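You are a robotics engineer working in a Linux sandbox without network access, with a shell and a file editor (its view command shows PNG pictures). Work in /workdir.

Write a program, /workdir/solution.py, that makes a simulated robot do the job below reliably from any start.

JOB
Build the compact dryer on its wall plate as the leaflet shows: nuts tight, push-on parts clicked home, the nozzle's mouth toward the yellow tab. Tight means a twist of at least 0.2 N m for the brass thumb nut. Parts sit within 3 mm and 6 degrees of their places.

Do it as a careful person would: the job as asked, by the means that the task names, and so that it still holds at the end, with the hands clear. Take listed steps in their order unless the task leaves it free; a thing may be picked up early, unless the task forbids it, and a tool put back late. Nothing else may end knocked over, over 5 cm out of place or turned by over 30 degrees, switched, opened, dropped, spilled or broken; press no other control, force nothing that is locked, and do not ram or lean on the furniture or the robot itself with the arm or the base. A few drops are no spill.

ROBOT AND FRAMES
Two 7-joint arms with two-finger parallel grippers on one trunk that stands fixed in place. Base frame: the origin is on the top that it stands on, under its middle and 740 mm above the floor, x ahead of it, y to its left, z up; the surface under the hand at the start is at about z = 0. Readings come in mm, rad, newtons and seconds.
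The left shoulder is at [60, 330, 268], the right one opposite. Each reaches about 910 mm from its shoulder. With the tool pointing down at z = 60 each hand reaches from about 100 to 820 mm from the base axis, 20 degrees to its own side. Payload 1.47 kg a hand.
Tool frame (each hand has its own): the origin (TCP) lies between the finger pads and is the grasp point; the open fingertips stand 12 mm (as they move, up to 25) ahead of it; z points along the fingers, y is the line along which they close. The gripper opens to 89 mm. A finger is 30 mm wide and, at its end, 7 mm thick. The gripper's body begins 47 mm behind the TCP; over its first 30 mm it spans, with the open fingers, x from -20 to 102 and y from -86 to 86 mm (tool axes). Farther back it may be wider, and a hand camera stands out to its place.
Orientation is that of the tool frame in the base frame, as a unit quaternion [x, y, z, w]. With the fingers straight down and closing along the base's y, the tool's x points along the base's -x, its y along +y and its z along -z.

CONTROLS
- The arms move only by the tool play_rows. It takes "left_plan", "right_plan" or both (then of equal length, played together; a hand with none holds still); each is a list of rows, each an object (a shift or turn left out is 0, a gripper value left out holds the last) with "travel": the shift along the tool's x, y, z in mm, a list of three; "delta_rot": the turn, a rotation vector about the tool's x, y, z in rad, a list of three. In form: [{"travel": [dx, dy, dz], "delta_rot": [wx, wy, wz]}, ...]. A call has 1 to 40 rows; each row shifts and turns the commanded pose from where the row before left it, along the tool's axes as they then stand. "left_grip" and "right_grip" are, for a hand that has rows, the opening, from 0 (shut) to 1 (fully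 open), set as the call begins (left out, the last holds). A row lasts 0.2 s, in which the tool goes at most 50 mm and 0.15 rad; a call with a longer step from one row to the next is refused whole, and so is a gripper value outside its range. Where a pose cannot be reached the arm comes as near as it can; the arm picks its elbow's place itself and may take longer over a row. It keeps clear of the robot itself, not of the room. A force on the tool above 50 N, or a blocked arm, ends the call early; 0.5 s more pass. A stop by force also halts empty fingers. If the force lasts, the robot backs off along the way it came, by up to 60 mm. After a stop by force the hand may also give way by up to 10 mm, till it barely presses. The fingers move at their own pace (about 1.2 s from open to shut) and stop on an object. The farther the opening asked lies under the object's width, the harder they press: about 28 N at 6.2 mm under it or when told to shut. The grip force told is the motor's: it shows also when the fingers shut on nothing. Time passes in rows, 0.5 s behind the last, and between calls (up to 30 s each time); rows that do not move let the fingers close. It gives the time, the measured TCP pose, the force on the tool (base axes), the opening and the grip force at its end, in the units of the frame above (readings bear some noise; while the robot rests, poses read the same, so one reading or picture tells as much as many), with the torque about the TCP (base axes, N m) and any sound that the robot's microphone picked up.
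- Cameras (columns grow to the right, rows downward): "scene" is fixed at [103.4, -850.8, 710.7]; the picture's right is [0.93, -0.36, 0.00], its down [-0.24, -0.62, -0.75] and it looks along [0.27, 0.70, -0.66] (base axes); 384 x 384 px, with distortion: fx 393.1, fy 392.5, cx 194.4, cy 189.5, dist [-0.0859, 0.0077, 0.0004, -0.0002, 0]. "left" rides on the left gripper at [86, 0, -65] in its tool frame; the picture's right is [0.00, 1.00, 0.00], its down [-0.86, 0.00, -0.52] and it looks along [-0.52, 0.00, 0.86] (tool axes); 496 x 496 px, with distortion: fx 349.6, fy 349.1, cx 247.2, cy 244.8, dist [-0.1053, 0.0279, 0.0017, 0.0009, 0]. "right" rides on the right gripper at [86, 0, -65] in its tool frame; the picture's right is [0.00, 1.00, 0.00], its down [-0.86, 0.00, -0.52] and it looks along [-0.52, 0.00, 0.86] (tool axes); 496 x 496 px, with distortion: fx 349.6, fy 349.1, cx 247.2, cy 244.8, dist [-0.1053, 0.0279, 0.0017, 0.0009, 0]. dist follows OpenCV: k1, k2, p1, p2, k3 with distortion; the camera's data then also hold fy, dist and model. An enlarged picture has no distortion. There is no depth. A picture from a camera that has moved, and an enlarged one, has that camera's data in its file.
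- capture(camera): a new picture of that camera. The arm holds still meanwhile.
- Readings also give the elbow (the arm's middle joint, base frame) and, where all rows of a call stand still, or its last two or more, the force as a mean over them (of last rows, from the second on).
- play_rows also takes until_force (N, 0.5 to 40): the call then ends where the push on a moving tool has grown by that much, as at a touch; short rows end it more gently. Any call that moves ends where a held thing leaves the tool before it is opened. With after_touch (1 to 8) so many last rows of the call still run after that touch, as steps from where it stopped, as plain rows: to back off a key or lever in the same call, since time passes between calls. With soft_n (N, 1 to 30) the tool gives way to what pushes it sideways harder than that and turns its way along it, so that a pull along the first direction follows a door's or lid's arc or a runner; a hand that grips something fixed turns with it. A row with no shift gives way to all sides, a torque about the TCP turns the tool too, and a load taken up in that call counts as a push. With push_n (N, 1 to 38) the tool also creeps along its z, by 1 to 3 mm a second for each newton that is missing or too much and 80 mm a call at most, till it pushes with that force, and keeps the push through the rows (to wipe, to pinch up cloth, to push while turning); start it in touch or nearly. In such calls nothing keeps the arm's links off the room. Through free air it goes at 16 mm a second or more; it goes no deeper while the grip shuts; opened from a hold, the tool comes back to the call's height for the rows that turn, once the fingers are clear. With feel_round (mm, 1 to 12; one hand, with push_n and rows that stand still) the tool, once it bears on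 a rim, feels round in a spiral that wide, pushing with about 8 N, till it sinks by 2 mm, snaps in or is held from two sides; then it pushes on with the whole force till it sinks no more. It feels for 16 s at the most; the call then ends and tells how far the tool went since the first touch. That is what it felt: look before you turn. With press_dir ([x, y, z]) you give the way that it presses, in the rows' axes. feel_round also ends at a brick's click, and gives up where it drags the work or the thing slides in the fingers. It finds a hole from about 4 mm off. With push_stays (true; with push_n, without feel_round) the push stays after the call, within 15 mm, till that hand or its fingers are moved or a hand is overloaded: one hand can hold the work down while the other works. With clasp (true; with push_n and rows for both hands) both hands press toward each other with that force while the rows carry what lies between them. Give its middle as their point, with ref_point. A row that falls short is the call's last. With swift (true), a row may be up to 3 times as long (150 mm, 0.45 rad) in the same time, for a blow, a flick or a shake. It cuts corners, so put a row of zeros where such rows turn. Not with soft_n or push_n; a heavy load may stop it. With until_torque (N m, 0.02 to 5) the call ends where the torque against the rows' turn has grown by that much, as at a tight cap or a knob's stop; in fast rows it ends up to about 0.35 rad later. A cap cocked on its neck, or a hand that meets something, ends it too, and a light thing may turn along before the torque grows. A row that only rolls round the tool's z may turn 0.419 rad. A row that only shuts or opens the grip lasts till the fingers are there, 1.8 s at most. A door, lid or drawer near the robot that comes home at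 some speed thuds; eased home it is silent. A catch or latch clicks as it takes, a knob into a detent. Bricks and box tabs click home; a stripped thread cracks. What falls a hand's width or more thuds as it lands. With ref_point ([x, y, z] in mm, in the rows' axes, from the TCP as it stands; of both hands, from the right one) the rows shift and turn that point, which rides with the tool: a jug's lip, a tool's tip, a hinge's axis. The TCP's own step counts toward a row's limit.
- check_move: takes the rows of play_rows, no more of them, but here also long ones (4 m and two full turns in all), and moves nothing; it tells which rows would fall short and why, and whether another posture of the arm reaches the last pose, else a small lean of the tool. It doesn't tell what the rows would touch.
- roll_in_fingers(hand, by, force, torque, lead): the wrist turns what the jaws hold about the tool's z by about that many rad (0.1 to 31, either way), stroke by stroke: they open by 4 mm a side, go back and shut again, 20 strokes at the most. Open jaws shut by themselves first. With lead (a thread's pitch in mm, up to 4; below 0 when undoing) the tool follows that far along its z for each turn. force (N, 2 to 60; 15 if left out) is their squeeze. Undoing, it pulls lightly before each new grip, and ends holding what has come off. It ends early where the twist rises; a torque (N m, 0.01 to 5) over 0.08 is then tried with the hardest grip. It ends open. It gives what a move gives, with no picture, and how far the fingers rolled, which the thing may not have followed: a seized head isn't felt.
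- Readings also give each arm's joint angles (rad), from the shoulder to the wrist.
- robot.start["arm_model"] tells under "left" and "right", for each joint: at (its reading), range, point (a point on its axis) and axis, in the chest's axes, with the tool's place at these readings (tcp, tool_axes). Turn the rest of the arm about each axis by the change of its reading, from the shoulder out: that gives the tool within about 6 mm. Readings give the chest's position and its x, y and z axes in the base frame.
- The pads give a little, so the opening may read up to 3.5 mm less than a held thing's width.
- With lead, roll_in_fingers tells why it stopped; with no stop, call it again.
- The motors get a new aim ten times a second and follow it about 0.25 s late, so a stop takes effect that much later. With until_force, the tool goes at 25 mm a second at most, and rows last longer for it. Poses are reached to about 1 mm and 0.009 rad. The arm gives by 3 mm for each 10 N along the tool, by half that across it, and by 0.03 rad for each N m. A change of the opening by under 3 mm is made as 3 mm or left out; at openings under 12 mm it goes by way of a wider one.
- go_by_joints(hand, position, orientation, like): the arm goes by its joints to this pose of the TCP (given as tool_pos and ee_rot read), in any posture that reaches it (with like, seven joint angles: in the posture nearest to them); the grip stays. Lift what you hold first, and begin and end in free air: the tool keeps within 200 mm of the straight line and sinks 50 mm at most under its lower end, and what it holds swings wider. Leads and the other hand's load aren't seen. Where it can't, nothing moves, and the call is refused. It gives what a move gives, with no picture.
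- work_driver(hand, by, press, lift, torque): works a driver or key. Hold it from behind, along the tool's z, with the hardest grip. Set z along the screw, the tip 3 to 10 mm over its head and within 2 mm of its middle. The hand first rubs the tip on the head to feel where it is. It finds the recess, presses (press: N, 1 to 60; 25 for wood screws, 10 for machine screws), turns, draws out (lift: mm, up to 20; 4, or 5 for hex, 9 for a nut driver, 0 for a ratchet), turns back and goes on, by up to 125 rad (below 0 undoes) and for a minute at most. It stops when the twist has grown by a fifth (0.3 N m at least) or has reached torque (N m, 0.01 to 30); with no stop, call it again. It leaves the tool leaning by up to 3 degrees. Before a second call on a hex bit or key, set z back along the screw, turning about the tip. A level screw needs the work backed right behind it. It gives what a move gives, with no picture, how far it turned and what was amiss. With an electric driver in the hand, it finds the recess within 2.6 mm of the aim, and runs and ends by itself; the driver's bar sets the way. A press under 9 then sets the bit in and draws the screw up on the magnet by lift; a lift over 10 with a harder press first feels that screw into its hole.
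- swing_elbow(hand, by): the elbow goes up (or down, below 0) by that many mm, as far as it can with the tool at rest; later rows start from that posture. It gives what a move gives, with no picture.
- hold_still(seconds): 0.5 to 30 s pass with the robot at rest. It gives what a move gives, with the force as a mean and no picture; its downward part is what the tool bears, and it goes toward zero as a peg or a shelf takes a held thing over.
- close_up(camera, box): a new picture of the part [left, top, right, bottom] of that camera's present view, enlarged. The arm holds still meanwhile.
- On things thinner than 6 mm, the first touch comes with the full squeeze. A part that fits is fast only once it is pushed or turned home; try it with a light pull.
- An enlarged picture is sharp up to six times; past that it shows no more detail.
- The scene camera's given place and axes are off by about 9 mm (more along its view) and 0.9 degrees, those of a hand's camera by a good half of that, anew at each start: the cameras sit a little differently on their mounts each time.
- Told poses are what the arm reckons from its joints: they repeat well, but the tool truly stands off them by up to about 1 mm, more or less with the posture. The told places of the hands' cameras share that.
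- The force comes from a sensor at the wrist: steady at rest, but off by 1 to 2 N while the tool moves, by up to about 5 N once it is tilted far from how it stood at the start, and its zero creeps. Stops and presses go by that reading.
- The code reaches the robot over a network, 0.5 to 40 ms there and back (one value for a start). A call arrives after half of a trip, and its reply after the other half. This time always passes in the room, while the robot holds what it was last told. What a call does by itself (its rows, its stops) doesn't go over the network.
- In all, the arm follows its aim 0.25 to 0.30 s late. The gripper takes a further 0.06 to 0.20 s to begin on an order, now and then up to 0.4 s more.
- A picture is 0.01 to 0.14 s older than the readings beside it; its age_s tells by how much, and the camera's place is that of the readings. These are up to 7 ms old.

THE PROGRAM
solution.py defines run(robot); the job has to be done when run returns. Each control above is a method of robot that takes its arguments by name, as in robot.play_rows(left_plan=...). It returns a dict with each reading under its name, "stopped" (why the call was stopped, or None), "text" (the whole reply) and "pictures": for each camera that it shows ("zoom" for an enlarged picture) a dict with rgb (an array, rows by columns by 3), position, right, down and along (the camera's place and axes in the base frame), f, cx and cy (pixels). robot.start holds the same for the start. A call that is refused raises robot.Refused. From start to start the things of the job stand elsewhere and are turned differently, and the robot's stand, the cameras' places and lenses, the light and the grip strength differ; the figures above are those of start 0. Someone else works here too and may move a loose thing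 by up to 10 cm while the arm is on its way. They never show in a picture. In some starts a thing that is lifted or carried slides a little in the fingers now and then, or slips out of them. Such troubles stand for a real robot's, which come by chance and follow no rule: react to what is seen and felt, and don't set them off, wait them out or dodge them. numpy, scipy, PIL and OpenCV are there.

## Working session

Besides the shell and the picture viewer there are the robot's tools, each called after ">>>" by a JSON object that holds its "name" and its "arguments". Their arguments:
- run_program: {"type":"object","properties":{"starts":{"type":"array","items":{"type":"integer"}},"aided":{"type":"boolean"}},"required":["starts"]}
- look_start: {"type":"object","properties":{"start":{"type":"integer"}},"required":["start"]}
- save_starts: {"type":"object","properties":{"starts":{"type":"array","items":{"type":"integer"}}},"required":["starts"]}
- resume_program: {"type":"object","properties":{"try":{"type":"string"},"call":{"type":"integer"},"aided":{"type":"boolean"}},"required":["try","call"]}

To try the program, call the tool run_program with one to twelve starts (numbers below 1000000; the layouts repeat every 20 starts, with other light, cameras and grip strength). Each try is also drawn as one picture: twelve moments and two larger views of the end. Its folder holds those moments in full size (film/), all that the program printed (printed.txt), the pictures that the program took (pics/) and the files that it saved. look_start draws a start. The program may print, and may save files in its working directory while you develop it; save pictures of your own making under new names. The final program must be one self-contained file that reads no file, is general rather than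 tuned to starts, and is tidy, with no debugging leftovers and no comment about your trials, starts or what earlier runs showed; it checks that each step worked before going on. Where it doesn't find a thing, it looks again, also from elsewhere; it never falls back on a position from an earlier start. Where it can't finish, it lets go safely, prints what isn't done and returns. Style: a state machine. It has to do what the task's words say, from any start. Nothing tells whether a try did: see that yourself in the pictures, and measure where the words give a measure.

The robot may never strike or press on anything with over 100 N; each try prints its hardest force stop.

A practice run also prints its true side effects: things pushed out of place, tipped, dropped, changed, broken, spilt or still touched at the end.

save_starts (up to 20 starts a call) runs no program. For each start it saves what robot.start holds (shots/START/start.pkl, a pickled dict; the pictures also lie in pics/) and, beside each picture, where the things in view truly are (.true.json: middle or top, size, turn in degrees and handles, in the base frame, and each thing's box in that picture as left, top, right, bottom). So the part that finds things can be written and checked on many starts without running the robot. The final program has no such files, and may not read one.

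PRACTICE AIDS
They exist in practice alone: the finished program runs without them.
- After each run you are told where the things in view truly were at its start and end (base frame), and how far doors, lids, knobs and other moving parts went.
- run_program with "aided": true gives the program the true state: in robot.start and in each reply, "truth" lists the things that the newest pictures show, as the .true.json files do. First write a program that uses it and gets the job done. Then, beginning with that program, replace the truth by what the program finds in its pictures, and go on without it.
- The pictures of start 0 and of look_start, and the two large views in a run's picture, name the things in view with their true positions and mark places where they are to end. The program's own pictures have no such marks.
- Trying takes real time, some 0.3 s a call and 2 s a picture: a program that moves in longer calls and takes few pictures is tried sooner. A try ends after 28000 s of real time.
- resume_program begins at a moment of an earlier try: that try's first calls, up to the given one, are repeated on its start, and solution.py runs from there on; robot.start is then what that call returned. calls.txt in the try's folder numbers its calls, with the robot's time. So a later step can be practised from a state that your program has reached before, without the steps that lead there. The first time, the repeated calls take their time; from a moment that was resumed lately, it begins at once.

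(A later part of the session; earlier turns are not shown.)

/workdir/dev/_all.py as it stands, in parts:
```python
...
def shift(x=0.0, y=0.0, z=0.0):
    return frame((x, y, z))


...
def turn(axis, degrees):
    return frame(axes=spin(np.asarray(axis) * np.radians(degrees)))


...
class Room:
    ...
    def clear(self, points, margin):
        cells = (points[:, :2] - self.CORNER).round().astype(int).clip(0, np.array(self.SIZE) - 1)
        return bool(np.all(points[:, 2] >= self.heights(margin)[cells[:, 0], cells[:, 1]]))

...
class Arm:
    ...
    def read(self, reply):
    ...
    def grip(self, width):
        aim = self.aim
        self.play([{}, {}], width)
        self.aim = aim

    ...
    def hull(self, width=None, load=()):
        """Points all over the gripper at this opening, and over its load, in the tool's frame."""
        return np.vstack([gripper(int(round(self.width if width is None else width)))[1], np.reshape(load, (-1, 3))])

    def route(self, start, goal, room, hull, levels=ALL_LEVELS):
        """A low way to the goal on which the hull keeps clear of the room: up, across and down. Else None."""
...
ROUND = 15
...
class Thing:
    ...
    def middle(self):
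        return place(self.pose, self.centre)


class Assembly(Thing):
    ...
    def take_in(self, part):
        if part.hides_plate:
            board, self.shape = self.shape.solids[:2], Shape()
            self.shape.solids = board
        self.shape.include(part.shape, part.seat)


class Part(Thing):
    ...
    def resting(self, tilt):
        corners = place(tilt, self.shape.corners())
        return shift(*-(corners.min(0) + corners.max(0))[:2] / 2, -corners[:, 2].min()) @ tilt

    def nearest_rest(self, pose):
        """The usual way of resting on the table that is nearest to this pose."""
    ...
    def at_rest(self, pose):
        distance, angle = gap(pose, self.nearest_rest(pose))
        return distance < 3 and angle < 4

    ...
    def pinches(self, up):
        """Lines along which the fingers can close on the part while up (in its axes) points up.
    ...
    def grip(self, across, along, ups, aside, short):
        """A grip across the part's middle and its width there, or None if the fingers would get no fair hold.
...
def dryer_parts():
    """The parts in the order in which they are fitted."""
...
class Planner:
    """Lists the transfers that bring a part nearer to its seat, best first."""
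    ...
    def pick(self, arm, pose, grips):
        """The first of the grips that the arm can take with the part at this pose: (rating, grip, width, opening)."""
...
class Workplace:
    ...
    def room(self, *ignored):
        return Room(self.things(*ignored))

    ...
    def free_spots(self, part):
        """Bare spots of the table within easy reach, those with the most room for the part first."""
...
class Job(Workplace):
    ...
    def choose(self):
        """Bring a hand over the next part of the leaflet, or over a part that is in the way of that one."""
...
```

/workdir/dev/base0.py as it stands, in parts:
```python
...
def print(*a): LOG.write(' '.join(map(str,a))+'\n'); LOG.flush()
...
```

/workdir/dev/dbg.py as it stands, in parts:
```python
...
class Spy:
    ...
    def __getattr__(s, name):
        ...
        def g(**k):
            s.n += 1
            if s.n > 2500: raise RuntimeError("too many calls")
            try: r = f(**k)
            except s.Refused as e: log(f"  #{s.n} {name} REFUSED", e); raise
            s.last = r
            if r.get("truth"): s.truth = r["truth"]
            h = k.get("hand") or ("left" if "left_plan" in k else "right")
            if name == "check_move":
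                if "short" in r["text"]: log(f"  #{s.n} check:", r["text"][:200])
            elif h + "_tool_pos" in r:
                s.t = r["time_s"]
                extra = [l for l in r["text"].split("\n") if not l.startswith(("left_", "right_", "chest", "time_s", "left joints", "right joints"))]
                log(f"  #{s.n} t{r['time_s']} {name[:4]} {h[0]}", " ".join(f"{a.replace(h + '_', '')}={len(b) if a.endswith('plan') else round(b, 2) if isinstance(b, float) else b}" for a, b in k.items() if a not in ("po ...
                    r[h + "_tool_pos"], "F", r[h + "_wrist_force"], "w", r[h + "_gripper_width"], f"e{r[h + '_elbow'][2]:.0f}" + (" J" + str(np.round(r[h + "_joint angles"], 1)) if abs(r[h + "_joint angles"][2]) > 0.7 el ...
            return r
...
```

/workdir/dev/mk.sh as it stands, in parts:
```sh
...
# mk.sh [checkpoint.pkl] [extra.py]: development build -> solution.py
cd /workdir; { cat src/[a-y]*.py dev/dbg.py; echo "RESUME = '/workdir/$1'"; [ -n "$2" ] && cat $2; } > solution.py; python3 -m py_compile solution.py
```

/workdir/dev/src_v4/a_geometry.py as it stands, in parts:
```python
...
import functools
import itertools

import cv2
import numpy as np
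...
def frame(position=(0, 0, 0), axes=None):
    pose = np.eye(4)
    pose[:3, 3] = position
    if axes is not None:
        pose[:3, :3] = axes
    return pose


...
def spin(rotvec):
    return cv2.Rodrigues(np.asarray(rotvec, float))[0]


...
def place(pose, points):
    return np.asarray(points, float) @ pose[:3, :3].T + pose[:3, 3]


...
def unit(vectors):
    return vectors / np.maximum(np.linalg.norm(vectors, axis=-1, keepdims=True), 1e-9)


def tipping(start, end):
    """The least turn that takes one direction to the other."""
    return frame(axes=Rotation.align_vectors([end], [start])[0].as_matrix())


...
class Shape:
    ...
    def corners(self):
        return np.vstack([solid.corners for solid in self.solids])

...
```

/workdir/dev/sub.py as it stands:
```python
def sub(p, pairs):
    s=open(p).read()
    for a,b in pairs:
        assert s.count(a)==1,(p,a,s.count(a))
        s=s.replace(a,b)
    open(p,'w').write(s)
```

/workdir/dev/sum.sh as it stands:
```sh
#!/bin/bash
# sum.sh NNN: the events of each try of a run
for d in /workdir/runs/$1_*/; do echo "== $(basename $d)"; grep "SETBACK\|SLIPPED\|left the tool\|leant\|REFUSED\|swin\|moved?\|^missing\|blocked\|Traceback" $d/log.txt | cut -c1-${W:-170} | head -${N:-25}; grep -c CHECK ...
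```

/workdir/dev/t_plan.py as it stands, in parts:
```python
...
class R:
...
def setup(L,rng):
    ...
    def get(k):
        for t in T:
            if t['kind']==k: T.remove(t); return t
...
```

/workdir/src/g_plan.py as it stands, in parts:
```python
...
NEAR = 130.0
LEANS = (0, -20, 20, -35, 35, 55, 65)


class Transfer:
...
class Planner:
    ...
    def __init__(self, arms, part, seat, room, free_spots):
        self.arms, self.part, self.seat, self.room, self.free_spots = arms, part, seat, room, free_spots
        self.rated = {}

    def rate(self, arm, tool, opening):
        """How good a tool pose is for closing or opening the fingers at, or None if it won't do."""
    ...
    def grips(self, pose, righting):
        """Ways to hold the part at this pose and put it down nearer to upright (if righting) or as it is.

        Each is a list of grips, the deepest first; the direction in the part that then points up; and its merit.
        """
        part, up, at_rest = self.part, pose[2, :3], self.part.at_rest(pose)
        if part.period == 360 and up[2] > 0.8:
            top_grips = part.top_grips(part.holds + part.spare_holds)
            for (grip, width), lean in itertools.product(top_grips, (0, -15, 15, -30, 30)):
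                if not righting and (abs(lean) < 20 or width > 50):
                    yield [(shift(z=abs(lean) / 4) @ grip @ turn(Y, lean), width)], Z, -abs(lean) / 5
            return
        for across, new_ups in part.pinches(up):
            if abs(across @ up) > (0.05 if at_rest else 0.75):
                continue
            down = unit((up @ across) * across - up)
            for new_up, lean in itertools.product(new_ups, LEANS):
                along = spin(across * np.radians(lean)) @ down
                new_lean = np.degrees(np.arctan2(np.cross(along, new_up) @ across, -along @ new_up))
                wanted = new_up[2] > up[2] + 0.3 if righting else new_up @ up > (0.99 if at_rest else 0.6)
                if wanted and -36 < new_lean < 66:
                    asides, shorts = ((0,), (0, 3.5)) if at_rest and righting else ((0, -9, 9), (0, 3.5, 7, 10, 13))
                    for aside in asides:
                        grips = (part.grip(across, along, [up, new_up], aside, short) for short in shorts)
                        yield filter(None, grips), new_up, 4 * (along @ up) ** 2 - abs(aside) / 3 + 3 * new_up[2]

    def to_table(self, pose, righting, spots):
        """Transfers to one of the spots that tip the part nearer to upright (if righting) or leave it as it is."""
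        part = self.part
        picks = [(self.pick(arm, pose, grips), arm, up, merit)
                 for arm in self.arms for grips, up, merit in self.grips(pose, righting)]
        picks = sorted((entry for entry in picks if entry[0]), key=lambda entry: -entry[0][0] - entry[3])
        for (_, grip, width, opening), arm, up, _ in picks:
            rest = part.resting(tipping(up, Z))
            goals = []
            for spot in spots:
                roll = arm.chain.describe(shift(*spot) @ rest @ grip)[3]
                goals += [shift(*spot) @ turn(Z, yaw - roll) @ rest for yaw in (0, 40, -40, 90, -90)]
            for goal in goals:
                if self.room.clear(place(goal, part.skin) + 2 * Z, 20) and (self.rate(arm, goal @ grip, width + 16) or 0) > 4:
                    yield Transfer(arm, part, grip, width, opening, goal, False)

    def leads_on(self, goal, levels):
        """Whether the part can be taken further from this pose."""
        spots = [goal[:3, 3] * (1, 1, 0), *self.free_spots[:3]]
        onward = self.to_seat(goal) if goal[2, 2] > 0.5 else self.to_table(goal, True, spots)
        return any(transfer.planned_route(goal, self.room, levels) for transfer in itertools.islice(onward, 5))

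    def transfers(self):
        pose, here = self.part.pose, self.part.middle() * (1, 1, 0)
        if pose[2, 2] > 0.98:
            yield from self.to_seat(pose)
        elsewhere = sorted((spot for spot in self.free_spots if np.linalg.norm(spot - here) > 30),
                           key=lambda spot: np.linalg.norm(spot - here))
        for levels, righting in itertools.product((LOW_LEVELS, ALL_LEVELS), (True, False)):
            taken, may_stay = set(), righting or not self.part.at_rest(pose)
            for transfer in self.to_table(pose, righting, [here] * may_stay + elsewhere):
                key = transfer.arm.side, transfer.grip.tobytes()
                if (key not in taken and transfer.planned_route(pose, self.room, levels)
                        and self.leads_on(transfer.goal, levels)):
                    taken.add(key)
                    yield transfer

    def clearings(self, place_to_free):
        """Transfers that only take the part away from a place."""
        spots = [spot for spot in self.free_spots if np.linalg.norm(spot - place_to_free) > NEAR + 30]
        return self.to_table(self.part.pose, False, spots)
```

```bash
cd /workdir; sed -i 's/\\|swin//' dev/sum.sh && N=16 W=200 dev/sum.sh 026; ls runs/026_start67 runs/026_start69 2>&1 | head
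```

```text
== 026_start61
missing []
15
== 026_start63
missing []
SETBACK the fingers met something on their way down wall 141 cpu 24 TRUE [311.0, 139.0, 7.0] [127.0]
  #224 t336.8 play r plan=13 [255.6, -69.4, 95.0] F [0.5, -0.1, -0.4] w 20.0 e554 J[ 0.1 -0.4  0.9  2.7  0.4  0.7  0.6] stopped in row 12 (right hand): the held thing left the tool; the commanded pose
SETBACK the right arm did not get there: stopped in row 12 (right hand): the held thing left the tool; the commanded pose is now the measured one wall 274 cpu 44 TRUE [303.0, -78.0, 30.0] [105.0]
SETBACK the fan has moved wall 688 cpu 152 TRUE [263.0, -284.0, 11.0] [-162.0]
SLIPPED
15
== 026_start64
missing []
SETBACK the fan housing is not where it was wall 509 cpu 81 TRUE [441.0, -161.0, 30.0] [6.0]
  #520 t1176.0 play r plan=12 [449.6, 48.9, 155.1] F [0.4, 0.1, -0.3] w 40.9 e522 J[ 0.1  0.4  0.7  1.8 -0.3  1.   0.3] heard: thud | stopped in row 8 (right hand): the held thing left the tool; the c
SETBACK the right arm did not get there: stopped in row 8 (right hand): the held thing left the tool; the commanded pose is now the measured one wall 1110 cpu 165 TRUE [450.0, -69.0, 9.0] [-101.0]
  #606 t1341.6 play l plan=8 [350.3, 351.2, 231.1] F [0.9, 0.3, 0.1] w 34.1 e533 stopped in row 5 (left hand): the held thing left the tool; the commanded pose is now the measured one
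SETBACK the left arm did not get there: stopped in row 5 (left hand): the held thing left the tool; the commanded pose is now the measured one wall 1291 cpu 216 TRUE [406.0, 353.0, 56.0] [-89.0]
  #626 t1368.5 play l plan=8 [370.4, 274.8, 250.5] F [0.3, 0.2, 0.4] w 34.1 e545 stopped in row 8 (left hand): the held thing left the tool; the commanded pose is now the measured one
SETBACK the left arm did not get there: stopped in row 8 (left hand): the held thing left the tool; the commanded pose is now the measured one wall 1314 cpu 221 TRUE [405.0, 292.0, 58.0] [-85.0]
  #643 t1391.0 play l plan=14 [357.7, 290.6, 232.4] F [0.3, 0.3, 0.5] w 34.1 e539 stopped in row 5 (left hand): the held thing left the tool; the commanded pose is now the measured one
SETBACK the left arm did not get there: stopped in row 5 (left hand): the held thing left the tool; the commanded pose is now the measured one wall 1333 cpu 225 TRUE [385.0, 284.0, 58.0] [-91.0]
SLIPPED
15
== 026_start66
missing []
SETBACK the cover is not where it was wall 901 cpu 92 TRUE [442.0, 586.0, 56.0] [173.0]
15
== 026_start67
missing []
  #427 t823.5 play l plan=12 [412.0, 17.0, 126.0] F [0.3, 0.5, -0.2] w 12.9 e550 stopped in row 5 (left hand): the held thing left the tool; the commanded pose is now the measured one
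SETBACK the left arm did not get there: stopped in row 5 (left hand): the held thing left the tool; the commanded pose is now the measured one wall 661 cpu 78 TRUE [401.0, 158.0, 80.0] [80.0] TRUE [39
SETBACK no hand reaches the thumb nut wall 4500 cpu 3635 TRUE [401.0, 158.0, 80.0] [80.0] TRUE [390.0, -29.0, 10.0] [121.0]
SETBACK no hand reaches the thumb nut wall 7519 cpu 6641 TRUE [401.0, 158.0, 80.0] [80.0] TRUE [390.0, -29.0, 10.0] [121.0]
SETBACK no hand reaches the thumb nut wall 10601 cpu 9706 TRUE [401.0, 158.0, 80.0] [80.0] TRUE [390.0, -29.0, 10.0] [121.0]
SETBACK no hand reaches the thumb nut wall 13810 cpu 12887 TRUE [401.0, 158.0, 80.0] [80.0] TRUE [390.0, -29.0, 10.0] [121.0]
SETBACK no hand reaches the thumb nut wall 17225 cpu 16272 TRUE [401.0, 158.0, 80.0] [80.0] TRUE [390.0, -29.0, 10.0] [121.0]
SETBACK no hand reaches the thumb nut wall 20406 cpu 19443 TRUE [401.0, 158.0, 80.0] [80.0] TRUE [390.0, -29.0, 10.0] [121.0]
SETBACK no hand reaches the thumb nut wall 23550 cpu 22579 TRUE [401.0, 158.0, 80.0] [80.0] TRUE [390.0, -29.0, 10.0] [121.0]
9
== 026_start69
missing []
SLIPPED
SETBACK the fuse carrier has moved wall 204 cpu 37 TRUE [349.0, 184.0, 7.0] [-32.0]
SLIPPED
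  #303 t481.3 play r plan=13 [354.1, -168.9, 107.7] F [-0.1, -0.5, -0.5] w 24.1 e565 stopped in row 8 (right hand): the held thing left the tool; the commanded pose is now the measured one
SETBACK the right arm did not get there: stopped in row 8 (right hand): the held thing left the tool; the commanded pose is now the measured one wall 366 cpu 55 TRUE [356.0, -132.0, 25.0] [68.0]
SLIPPED
SLIPPED
  #532 t1054.6 play r plan=9 [435.0, -344.0, 127.7] F [0.0, -0.5, -0.1] w 13.0 e564 stopped in row 5 (right hand): the held thing left the tool; the commanded pose is now the measured one
SETBACK the right arm did not get there: stopped in row 5 (right hand): the held thing left the tool; the commanded pose is now the measured one wall 995 cpu 202 TRUE [428.0, -314.0, 10.0] [106.0] TRU
SETBACK no hand reaches the thumb nut wall 3181 cpu 2183 TRUE [428.0, -314.0, 10.0] [106.0] TRUE [401.0, -142.0, 80.0] [140.0]
SETBACK no hand reaches the thumb nut wall 4849 cpu 3843 TRUE [428.0, -314.0, 10.0] [106.0] TRUE [401.0, -142.0, 80.0] [140.0]
SETBACK no hand reaches the thumb nut wall 6438 cpu 5424 TRUE [428.0, -314.0, 10.0] [106.0] TRUE [401.0, -142.0, 80.0] [140.0]
SETBACK no hand reaches the thumb nut wall 7936 cpu 6919 TRUE [428.0, -314.0, 10.0] [106.0] TRUE [401.0, -142.0, 80.0] [140.0]
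SETBACK no hand reaches the thumb nut wall 9535 cpu 8514 TRUE [428.0, -314.0, 10.0] [106.0] TRUE [401.0, -142.0, 80.0] [140.0]
SETBACK no hand reaches the thumb nut wall 11139 cpu 10112 TRUE [428.0, -314.0, 10.0] [106.0] TRUE [401.0, -142.0, 80.0] [140.0]
9
== 026_start70
missing []
SETBACK the fuse carrier is not where it was wall 170 cpu 32 TRUE [371.0, 255.0, 7.0] [109.0]
SETBACK the fuse carrier is not where it was wall 180 cpu 34 TRUE [371.0, 255.0, 7.0] [109.0]
SETBACK the fuse carrier is not where it was wall 191 cpu 36 TRUE [371.0, 255.0, 7.0] [109.0]
SETBACK the fuse carrier is not where it was wall 200 cpu 38 TRUE [371.0, 255.0, 7.0] [109.0]
SETBACK the fuse carrier is not where it was wall 210 cpu 40 TRUE [371.0, 255.0, 7.0] [109.0]
SETBACK the fuse carrier is not where it was wall 218 cpu 43 TRUE [371.0, 255.0, 7.0] [109.0]
SETBACK the fuse carrier is not where it was wall 227 cpu 45 TRUE [371.0, 255.0, 7.0] [109.0]
SLIPPED
15
== 026_start71
missing []
SETBACK the fuse carrier has moved wall 147 cpu 25 TRUE [308.0, 212.0, 7.0] [157.0]
15
== 026_start72
missing []
  #202 t298.6 play r plan=13 [214.5, 103.5, 44.8] F [0.0, 0.5, 0.2] w 23.6 e471 heard: thud | stopped in row 13 (right hand): the held thing left the tool; the commanded pose is now the measured one
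SETBACK the right arm did not get there: stopped in row 13 (right hand): the held thing left the tool; the commanded pose is now the measured one wall 245 cpu 35 TRUE [237.0, 146.0, 21.0] [-103.0]
SLIPPED
SETBACK the right arm did not get there: it fell short wall 1229 cpu 275 TRUE [307.0, 175.0, 20.0] [114.0]
SETBACK the right arm did not get there: it fell short wall 1236 cpu 279 TRUE [307.0, 175.0, 20.0] [114.0]
SETBACK the right arm did not get there: it fell short wall 1244 cpu 282 TRUE [307.0, 175.0, 20.0] [114.0]
SETBACK the right arm did not get there: it fell short wall 1253 cpu 286 TRUE [307.0, 175.0, 20.0] [114.0]
SETBACK the right arm did not get there: it fell short wall 1260 cpu 290 TRUE [307.0, 175.0, 20.0] [114.0]
SETBACK the right arm did not get there: it fell short wall 1269 cpu 293 TRUE [307.0, 175.0, 20.0] [114.0]
SETBACK the right arm did not get there: it fell short wall 1277 cpu 297 TRUE [307.0, 175.0, 20.0] [114.0]
  #512 t1178.3 play l plan=13 [359.1, 151.5, 128.9] F [0.1, 0.1, -1.3] w 27.5 e546 heard: thud | stopped in row 9 (left hand): the held thing left the tool; the commanded pose is now the measured one
SETBACK the left arm did not get there: stopped in row 9 (left hand): the held thing left the tool; the commanded pose is now the measured one wall 1311 cpu 304 TRUE [361.0, 124.0, 20.0] [-120.0]
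10
== 026_start73
moved? fuse carrier
missing []
15
runs/026_start67:
ck_113.pkl
ck_153.pkl
ck_225.pkl
ck_276.pkl
ck_304.pkl
ck_329.pkl
ck_362.pkl
ck_382.pkl
ck_412.pkl
```

```bash
cd /workdir
for r in 67 69; do n=$(grep -n "SETBACK no hand" runs/026_start$r/log.txt | head -1 | cut -d: -f1); sed -n "$((n-60)),${n}p" runs/026_start$r/log.txt | grep -v "^  miss\|^hunt \|^  #.*play" | cut -c1-170 | tail -16; echo; done; cat dev/t_plan.py
```

```text
inspect evidence 76.39 75.99 (np.float64(0.04249624166490772), np.float64(53.53877929728697))
inspect 2.43 0.0
  ov085
shows thumb nut 1.03 0.9 0.61 [419.39  16.59   9.9 ] 1.0
STATE grasp thumb nut
shows thumb nut 1.16 0.94 0.9 [420.    15.81  11.28] 1.0
grasp off 0.94 [ 1.41 -0.21 -2.05]
STATE carry thumb nut
SETBACK the left arm did not get there: stopped in row 5 (left hand): the held thing left the tool; the commanded pose is now the measured one wall 661 cpu 78 TRUE [401.0
STATE recover thumb nut
STATE back_off thumb nut
STATE survey thumb nut
shows thumb nut 1.09 0.87 0.92 [390.18 -27.41   9.9 ] -1.0
  ov086
STATE choose thumb nut
SETBACK no hand reaches the thumb nut wall 4500 cpu 3635 TRUE [401.0, 158.0, 80.0] [80.0] TRUE [390.0, -29.0, 10.0] [121.0]

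inspect evidence 72.92 71.76 (np.float64(0.0033653044524568957), np.float64(31.436562023408637))
inspect 0.36 0.0
  ov117
shows thumb nut 1.1 0.88 0.91 [ 429.04 -359.92    9.9 ] 1.0
STATE grasp thumb nut
shows thumb nut 1.14 0.91 0.93 [ 429.35 -359.78   11.17] 1.0
grasp off 0.91 [ 0.24 -0.78 -1.14]
STATE carry thumb nut
SETBACK the right arm did not get there: stopped in row 5 (right hand): the held thing left the tool; the commanded pose is now the measured one wall 995 cpu 202 TRUE [42
STATE recover thumb nut
STATE back_off thumb nut
STATE survey thumb nut
shows thumb nut 1.04 0.83 0.92 [ 427.04 -314.36    9.9 ] -1.0
  ov118
STATE choose thumb nut
SETBACK no hand reaches the thumb nut wall 3181 cpu 2183 TRUE [428.0, -314.0, 10.0] [106.0] TRUE [401.0, -142.0, 80.0] [140.0]

exec(open('/workdir/dev/data.py').read())
import time
def log(*a): pass
class R:
    Refused=KeyError
    def __init__(s,L): s.start=ld(f'/workdir/shots/{L}/start.pkl')
KIND=['fuse','terminal','timer','motor','capacitor','fan','housing','nut','nut','heater','filter','cover','button','nozzle']
def setup(L,rng):
    job=Job(R(L)); T=truth(L)
    for a in job.arms: a.aim=a.pose=a.chain.aside; a.parked=True
    def get(k):
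        for t in T:
            if t['kind']==k: T.remove(t); return t
    tk=lambda t:[v for k,v in t.items() if 'yaw' in k or 'turn' in k or 'deg' in k][0]
    t=get('plate'); job.plate.pose=shift(*t['centre'][:2])@turn(Z,tk(t)+90)@shift(8)
    t=get('leaflet'); job.leaflet.pose=shift(*t['centre'][:2])@turn(Z,tk(t)+90)@shift(-96) if t else job.plate.pose@shift(180)
    for p,k in zip(job.parts,KIND):
        t=get(k)
        if t is None: continue
        rest=min(p.rests[:3 if p.period==180 else 2],key=lambda r:abs(place(r[0],p.centre)[2]-t['centre'][2]))[0]
        p.pose=shift(*t['centre'][:2])@turn(Z,tk(t)+90 if rest[2,2]>.5 else rng.uniform(0,360))@rest
    py=job.plate.pose[1,3]
    job.bare={(x,y) for x in range(100,600,20) for y in range(-800,801,20) if py-530<y<py+440}
    return job
def sim(L,seed):
    job=setup(L,np.random.default_rng(seed)); out=[]; t0=time.time()
    def travel(arm,goal,room,then=()):
        return arm.route(arm.chain.aside,goal,room,arm.hull(60)) is not None
    job.travel=travel; job.sight_plate=lambda *a:None
    for a in job.arms: a.look=lambda *a:None
    job.plate_seen_by=job.arm
    for p,k in zip(job.parts,KIND):
        if p.pose is None: p.fitted=True; job.plate.take_in(p); out.append(k+'?'); continue
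        s=''
        for i in range(8):
            job.patience=20
            try: job.choose()
            except Setback as e: s+='FAIL@'+str(p.middle().round()); break
            tr=job.transfer; q=tr.part; pick=q.pose@tr.grip
            d=np.linalg.norm(place(pick,(0,0,-220))[:2]-tr.arm.chain.base*(1,-1))
            s+=(tr.arm.side[0].upper() if tr.final else tr.arm.side[0])+('' if q is p else f'[{q.name[:4]}]')+(f'({d:.0f})' if d<220 else '')
            rt=tr.planned_route(q.pose,job.room(q)); hi=max(place(a@invert(tr.grip),q.skin)[:,2].min() for a in rt)
            if hi>140: s+=f'^{hi:.0f}'
            if tr.final: break
            q.pose=tr.goal
        else: s+='LOOP'
        out.append(k[:4]+':'+s); p.pose=None; p.fitted=True; job.plate.take_in(p)
    print(L,seed,f'{time.time()-t0:.0f}s',' '.join(out),flush=True)
if __name__=='__main__':
    for L in map(int,sys.argv[2:]): sim(L,int(sys.argv[1]))
```

```bash
cd /workdir && cat > /tmp/t.py <<'EOF'
__name__='x'
exec(open('/workdir/dev/t_plan.py').read())
job=setup(9,np.random.default_rng(0))
for p in job.parts[:8]: p.pose=None; p.fitted=True; job.plate.take_in(p)
part=job.parts[8]
pl=Planner(job.arms,part,job.plate.pose@part.seat,job.room(part),job.free_spots(part))
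for name,tilt in (('down',180),('side',90),('tilt',62),('tilt2',118)):
    pose=shift(427,-314)@part.resting(turn(X,tilt)); part.pose=pose
    t0=time.time(); n=0; ok=[]
    for grips,up,merit in pl.grips(pose,True):
        g=list(grips); n+=1
        if g: ok.append((g,up))
    print(name,n,len(ok),round(time.time()-t0,1),part.at_rest(pose))
    t0=time.time(); picks=[(pl.pick(arm,pose,g),up) for arm in job.arms for g,up in ok]
    print('  picks',sum(p[0] is not None for p in picks),round(time.time()-t0,1))
    for g,up in ok[:3]: print('   ',g[0][0][:3,3],g[0][0][:3,2],g[0][1],up)
EOF
timeout 300 python3 /tmp/t.py
```

```text
down 72 0 0.0 True
  picks 0 0.0
side 3 3 0.0 True
  picks 1 0.2
    [ 0.   19.66 29.61] [ 0.   -0.82 -0.57] 24.8 [0. 0. 1.]
    [ 0.   17.21 32.06] [-0.   -0.57 -0.82] 24.800000000000004 [0. 0. 1.]
    [ 0.   14.75 31.98] [-0.   -0.42 -0.91] 24.800000000000004 [0. 0. 1.]
tilt 132 132 0.1 False
  picks 39 2.5
    [ 0.   14.62 27.97] [ 0.   -0.88 -0.47] 24.800000000000004 [0. 0. 1.]
    [ 0.   18.85 27.97] [ 0.   -0.88 -0.47] 24.800000000000004 [0. 0. 1.]
    [ 0.   10.39 27.97] [ 0.   -0.88 -0.47] 24.800000000000004 [0. 0. 1.]
tilt2 234 212 0.1 False
  picks 83 3.8
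    [ 0.   19.69  2.87] [ 0.   -0.88  0.47] 24.8 [ 0.  1. -0.]
    [ 0.   19.69 10.82] [ 0.   -0.88  0.47] 24.800000000000004 [ 0.  1. -0.]
    [ 0.   17.42  6.69] [ 0.   -0.99  0.14] 24.800000000000004 [ 0.  1. -0.]
```

```bash
cd /workdir && python3 - <<'EOF'
exec(open('dev/sub.py').read())
sub('src/a_geometry.py',[('import itertools\n','import itertools\nimport time\n')])
sub('src/g_plan.py',[
('''LEANS = (0, -20, 20, -35, 35, 55, 65)
''','''LEANS = (0, -20, 20, -35, 35, 55, 65)
THINKING_TIME = 15.0
'''),
('''        self.rated = {}

''','''        self.rated, self.deadline = {}, 0.0

'''),
('''        for across, new_ups in part.pinches(up):
            if abs(across @ up) > (0.05 if at_rest else 0.75):
                continue
            down = unit((up @ across) * across - up)
            for new_up, lean in itertools.product(new_ups, LEANS):
                along = spin(across * np.radians(lean)) @ down
                new_lean = np.degrees(np.arctan2(np.cross(along, new_up) @ across, -along @ new_up))
                wanted = new_up[2] > up[2] + 0.3 if righting else new_up @ up > (0.99 if at_rest else 0.6)
                if wanted and -36 < new_lean < 66:
                    asides, shorts = ((0,), (0, 3.5)) if at_rest and righting else ((0, -9, 9), (0, 3.5, 7, 10, 13))
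                    for aside in asides:
                        grips = (part.grip(across, along, [up, new_up], aside, short) for short in shorts)
                        yield filter(None, grips), new_up, 4 * (along @ up) ** 2 - abs(aside) / 3 + 3 * new_up[2]
''','''        for across, new_ups in part.pinches(up):
            if abs(across @ up) > (0.05 if at_rest else 0.75):
                continue
            down = unit((up @ across) * across - up)
            for new_up in new_ups:
                if not (new_up[2] > up[2] + 0.3 if righting else new_up @ up > (0.99 if at_rest else 0.6)):
                    continue
                ways = [(lean, new_up, (0,) if at_rest and righting else (0, -9, 9), 0) for lean in LEANS]
                if at_rest and righting:
                    # Set down on its edge, short of the quarter turn, a part tips the rest of the way by itself.
                    ways += [(lean, unit(new_up + np.tan(np.radians(25 + lean)) * up), (0, -9, 9), 12 + lean / 3)
                             for lean in (-20, -10, 0)]
                for lean, then_up, asides, price in ways:
                    along = spin(across * np.radians(lean)) @ down
                    if -36 < np.degrees(np.arctan2(np.cross(along, then_up) @ across, -along @ then_up)) < 66:
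                        for aside in asides:
                            shorts = (0, 3.5) if at_rest and righting else (0, 3.5, 7, 10, 13)
                            grips = (part.grip(across, along, [up, then_up], aside, short) for short in shorts)
                            merit = 4 * (along @ up) ** 2 - abs(aside) / 3 + 3 * new_up[2] - price
                            yield filter(None, grips), then_up, merit
'''),
('''            for goal in goals:
                if self.room.clear(''','''            for goal in goals:
                if time.process_time() > self.deadline:
                    return
                if self.room.clear('''),
('''        spots = [goal[:3, 3] * (1, 1, 0), *self.free_spots[:3]]
''','''        goal, spots = self.part.nearest_rest(goal), [goal[:3, 3] * (1, 1, 0), *self.free_spots[:3]]
'''),
('''            taken, may_stay = set(), righting or not self.part.at_rest(pose)
''','''            taken, may_stay = set(), righting or not self.part.at_rest(pose)
            self.deadline = time.process_time() + THINKING_TIME
'''),
('''        return self.to_table(self.part.pose, False, spots)''','''        self.deadline = time.process_time() + THINKING_TIME
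        return self.to_table(self.part.pose, False, spots)'''),
])
sub('dev/dbg.py',[('''            if s.n > 2500: raise RuntimeError("too many calls")''','''            if s.n > 2500 or _time.process_time() > 1100: raise RuntimeError("too many calls or too long")''')])
EOF
cat > dev/t_rest.py <<'EOF'
__name__='x'
exec(open('/workdir/dev/t_plan.py').read())
COM={'fuse carrier':16,'terminal block':14,'timer':21,'motor':18.5,'capacitor':26,'fan':8,'fan housing':(-4,-2,27),'thumb nut':12,'heater':39,'air filter':10,'cover':60,'button cap':11,'nozzle':(-3,0,22)}
def stable(part):
    c=COM[part.name]; c=np.array(c if isinstance(c,tuple) else (0,0,c),float); P=part.shape.corners(); H=ConvexHull(P); out=[]
    for eq,s in sorted(zip(H.equations,H.simplices),key=lambda e:-(e[0][:3]@c+e[0][3])):
        n=eq[:3]; q=c-(n@c+eq[3])*n; w=np.linalg.lstsq(np.vstack([P[s].T,np.ones(3)]),np.r_[q,1],rcond=None)[0]
        if w.min()>-1e-6:
            key=np.array([0,0,n[2]]) if part.period==ROUND else np.r_[np.abs(n[:2]),n[2]] if part.period==180 else n
            if all(np.linalg.norm(key-k)>(0.08 if part.period<360 else .5) for k,_ in out): out.append((key,-n))
    return [u for _,u in out]
def fall(part,pose):
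    up=max(stable_all(part,pose),key=lambda u:u@pose[2,:3]); axes=tipping(pose[:3,:3]@up,Z)@frame(axes=pose[:3,:3]); rest=part.resting(axes)
    return shift(*place(pose-rest,part.centre)*(1,1,0))@rest
def stable_all(part,pose):
    U=stable(part)
    if part.period==ROUND: s=unit(pose[2,:3]*(1,1,0)); return [u[2]*Z+np.hypot(*u[:2])*s for u in U]
    return [u*(i,j,1) for u in U for i in (1,-1) for j in (1,-1)] if part.period==180 else U
def trial(L,k,up,rng):
    job=setup(L,rng)
    for p in job.parts[:k]: p.pose=None; p.fitted=True; job.plate.take_in(p)
    def travel(arm,goal,room,then=()): return arm.route(arm.chain.aside,goal,room,arm.hull(60)) is not None
    job.travel=travel; job.sight_plate=lambda *a:None
    for a in job.arms: a.look=lambda *a:None
    job.plate_seen_by=job.arm; p=job.parts[k]; old=p.middle() if p.pose is not None else job.plate.pose[:3,3]+(0,250,0); room=job.room(p)
    while True:
        at=old+rng.uniform(0,1)*(job.plate.pose[:3,3]-old)+rng.normal(size=3)*40
        pose=shift(*at[:2])@turn(Z,rng.uniform(0,360))@p.resting(tipping(up,Z))
        if room.clear(place(pose,p.skin)+2*Z,2): break
    p.pose=pose; s=''; t0=time.time()
    for i in range(8):
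        job.patience=20
        try: job.choose()
        except Setback as e: s+=' FAIL@'+str(p.middle().round()); break
        tr=job.transfer; q=tr.part; tilt=lambda a:np.degrees(np.arccos(np.clip(a[2,2],-1,1)))
        s+=' '+(tr.arm.side[0].upper() if tr.final else tr.arm.side[0]+f'{tilt(tr.goal):.0f}')+('' if q is p else f'[{q.name[:4]}]')
        if tr.final: break
        q.pose=fall(q,tr.goal)
    else: s+=' LOOP'
    print(L,p.name,up.round(1)+0,s,f'{time.time()-t0:.0f}s',flush=True)
seed=int(sys.argv[1]); rng=np.random.default_rng(seed); ks=[int(a) for a in sys.argv[2:]]
for k in ks:
    for up in stable(dryer_parts()[k]):
        if up[2]<0.99 and (not os.environ.get('ONLY') or up[2]<-0.9): trial(int(rng.integers(20)),k,up,rng)
EOF
(timeout 550 python3 dev/t_rest.py 1 7 12 10 5 9 4 3 > /tmp/o1.txt 2>&1 &  timeout 550 python3 dev/t_rest.py 1 0 1 2 13 6 > /tmp/o2.txt 2>&1; wait); cat /tmp/o1.txt /tmp/o2.txt
```

```text
9 thumb nut [ 0.  0. -1.]  FAIL@[ 381. -231.   10.] 37s
10 thumb nut [ 0.4 -0.9  0. ]  l0 L 1s
10 thumb nut [-0.9  0.1  0.5]  r0 R 2s
5 button cap [ 0.  0. -1.]  l105 l15 R 3s
11 button cap [-0.8  0.3  0.5]  l0 L 2s
16 button cap [-1.   0.1  0. ]  l90 l5 L 4s
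3 air filter [ 0.  0. -1.]  l90 r90 r90 r90 r90 r90 r90 r90 LOOP 65s
8 air filter [0.4 0.9 0. ]  r0 R 1s
4 fan [ 0.  0. -1.]  l90 l0 R 4s
11 fan [-0.6 -0.8  0. ]  r0 L 1s
5 heater [1.  0.1 0. ]  r0 L 1s
2 heater [ 0.  0. -1.]  l90 l15 R 4s
11 capacitor [ 1.  -0.1  0. ]  r5 L 1s
19 capacitor [ 0.  0. -1.]  r90 l25 R 5s
2 motor [-1.   0.1  0. ]  r0 R 1s
11 motor [-0.7  0.1 -0.7]  r90 r0 R 10s
13 motor [ 0.  0. -1.]  l90 r0 L 6s
9 fuse carrier [0. 1. 0.]  r5 L 1s
10 fuse carrier [-1.  0.  0.]  l5 L 1s
12 fuse carrier [ 0.  0. -1.]  r90 r0 L 2s
5 terminal block [1. 0. 0.]  r90 l0 R 3s
17 terminal block [ 0.  0. -1.]  r180 l180 l90 l0 R 14s
15 terminal block [0. 1. 0.]  l0 L 1s
1 timer [0. 1. 0.]  r90 r0 R 5s
16 timer [-1.  0.  0.]  l0 R 1s
19 timer [ 0.  0. -1.]  l90 r0 L 2s
19 nozzle [ 0.1  0.  -1. ]  r180 r180 l180 l90 l0 L 23s
17 nozzle [ 0.2 -0.9 -0.3]  FAIL@[276. 241.  26.] 1s
18 nozzle [ 0.2  0.9 -0.3]  FAIL@[198. 371.  26.] 1s
6 nozzle [-0.4  0.9 -0.3]  FAIL@[342. 336.  29.] 1s
8 nozzle [-0.4 -0.9 -0.3]  FAIL@[160. 426.  29.] 1s
2 nozzle [-0.9  0.4 -0.3]  l90 l90 l90 l90 l90 l90 l90 l90 LOOP 23s
0 nozzle [-0.9 -0.4 -0.3]  r90 l90 l90 l90 l90 l90 l90 l90 LOOP 29s
6 nozzle [0.9 0.  0.4]  l0 L 6s
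9 nozzle [ 0.7 -0.5  0.5]  l0 R 2s
1 nozzle [0.7 0.5 0.5]  l0 R 2s
8 fan housing [ 0.  0. -1.]  r90 r90 r90 r90 r90 r90 r90 r90 LOOP 10s
19 fan housing [ 0.6 -0.3 -0.7]  r180 r90 l0 R 4s
5 fan housing [ 0.5  0.2 -0.9]  r90 r90 r90 r90 r90 r90 r90 r90 LOOP 12s
15 fan housing [-0.9  0.5  0. ]  r90 r90 r90 r90 r90 r90 r90 r90 LOOP 9s
17 fan housing [-1.  -0.1  0. ]  l90 l90 l90 l90 l90 l90 l90 l90 LOOP 9s
1 fan housing [-0.6  0.3 -0.7]  r180 r90 r90 r90 r90 r90 r90 r0 LOOP 10s
18 fan housing [-0.7 -0.3 -0.7]  FAIL@[413. -93.  42.] 8s
3 fan housing [ 0.6 -0.7  0.4]  FAIL@[ 422. -266.   36.] 1s
14 fan housing [0.  0.8 0.6]  r0 R 2s
6 fan housing [-0.6  0.7  0.4]  r0 L 1s
19 fan housing [-0.1 -0.8  0.6]  r0 R 4s
1 fan housing [0.5 0.9 0. ]  r90 r90 r90 r90 r90 r90 r90 r90 LOOP 8s
```

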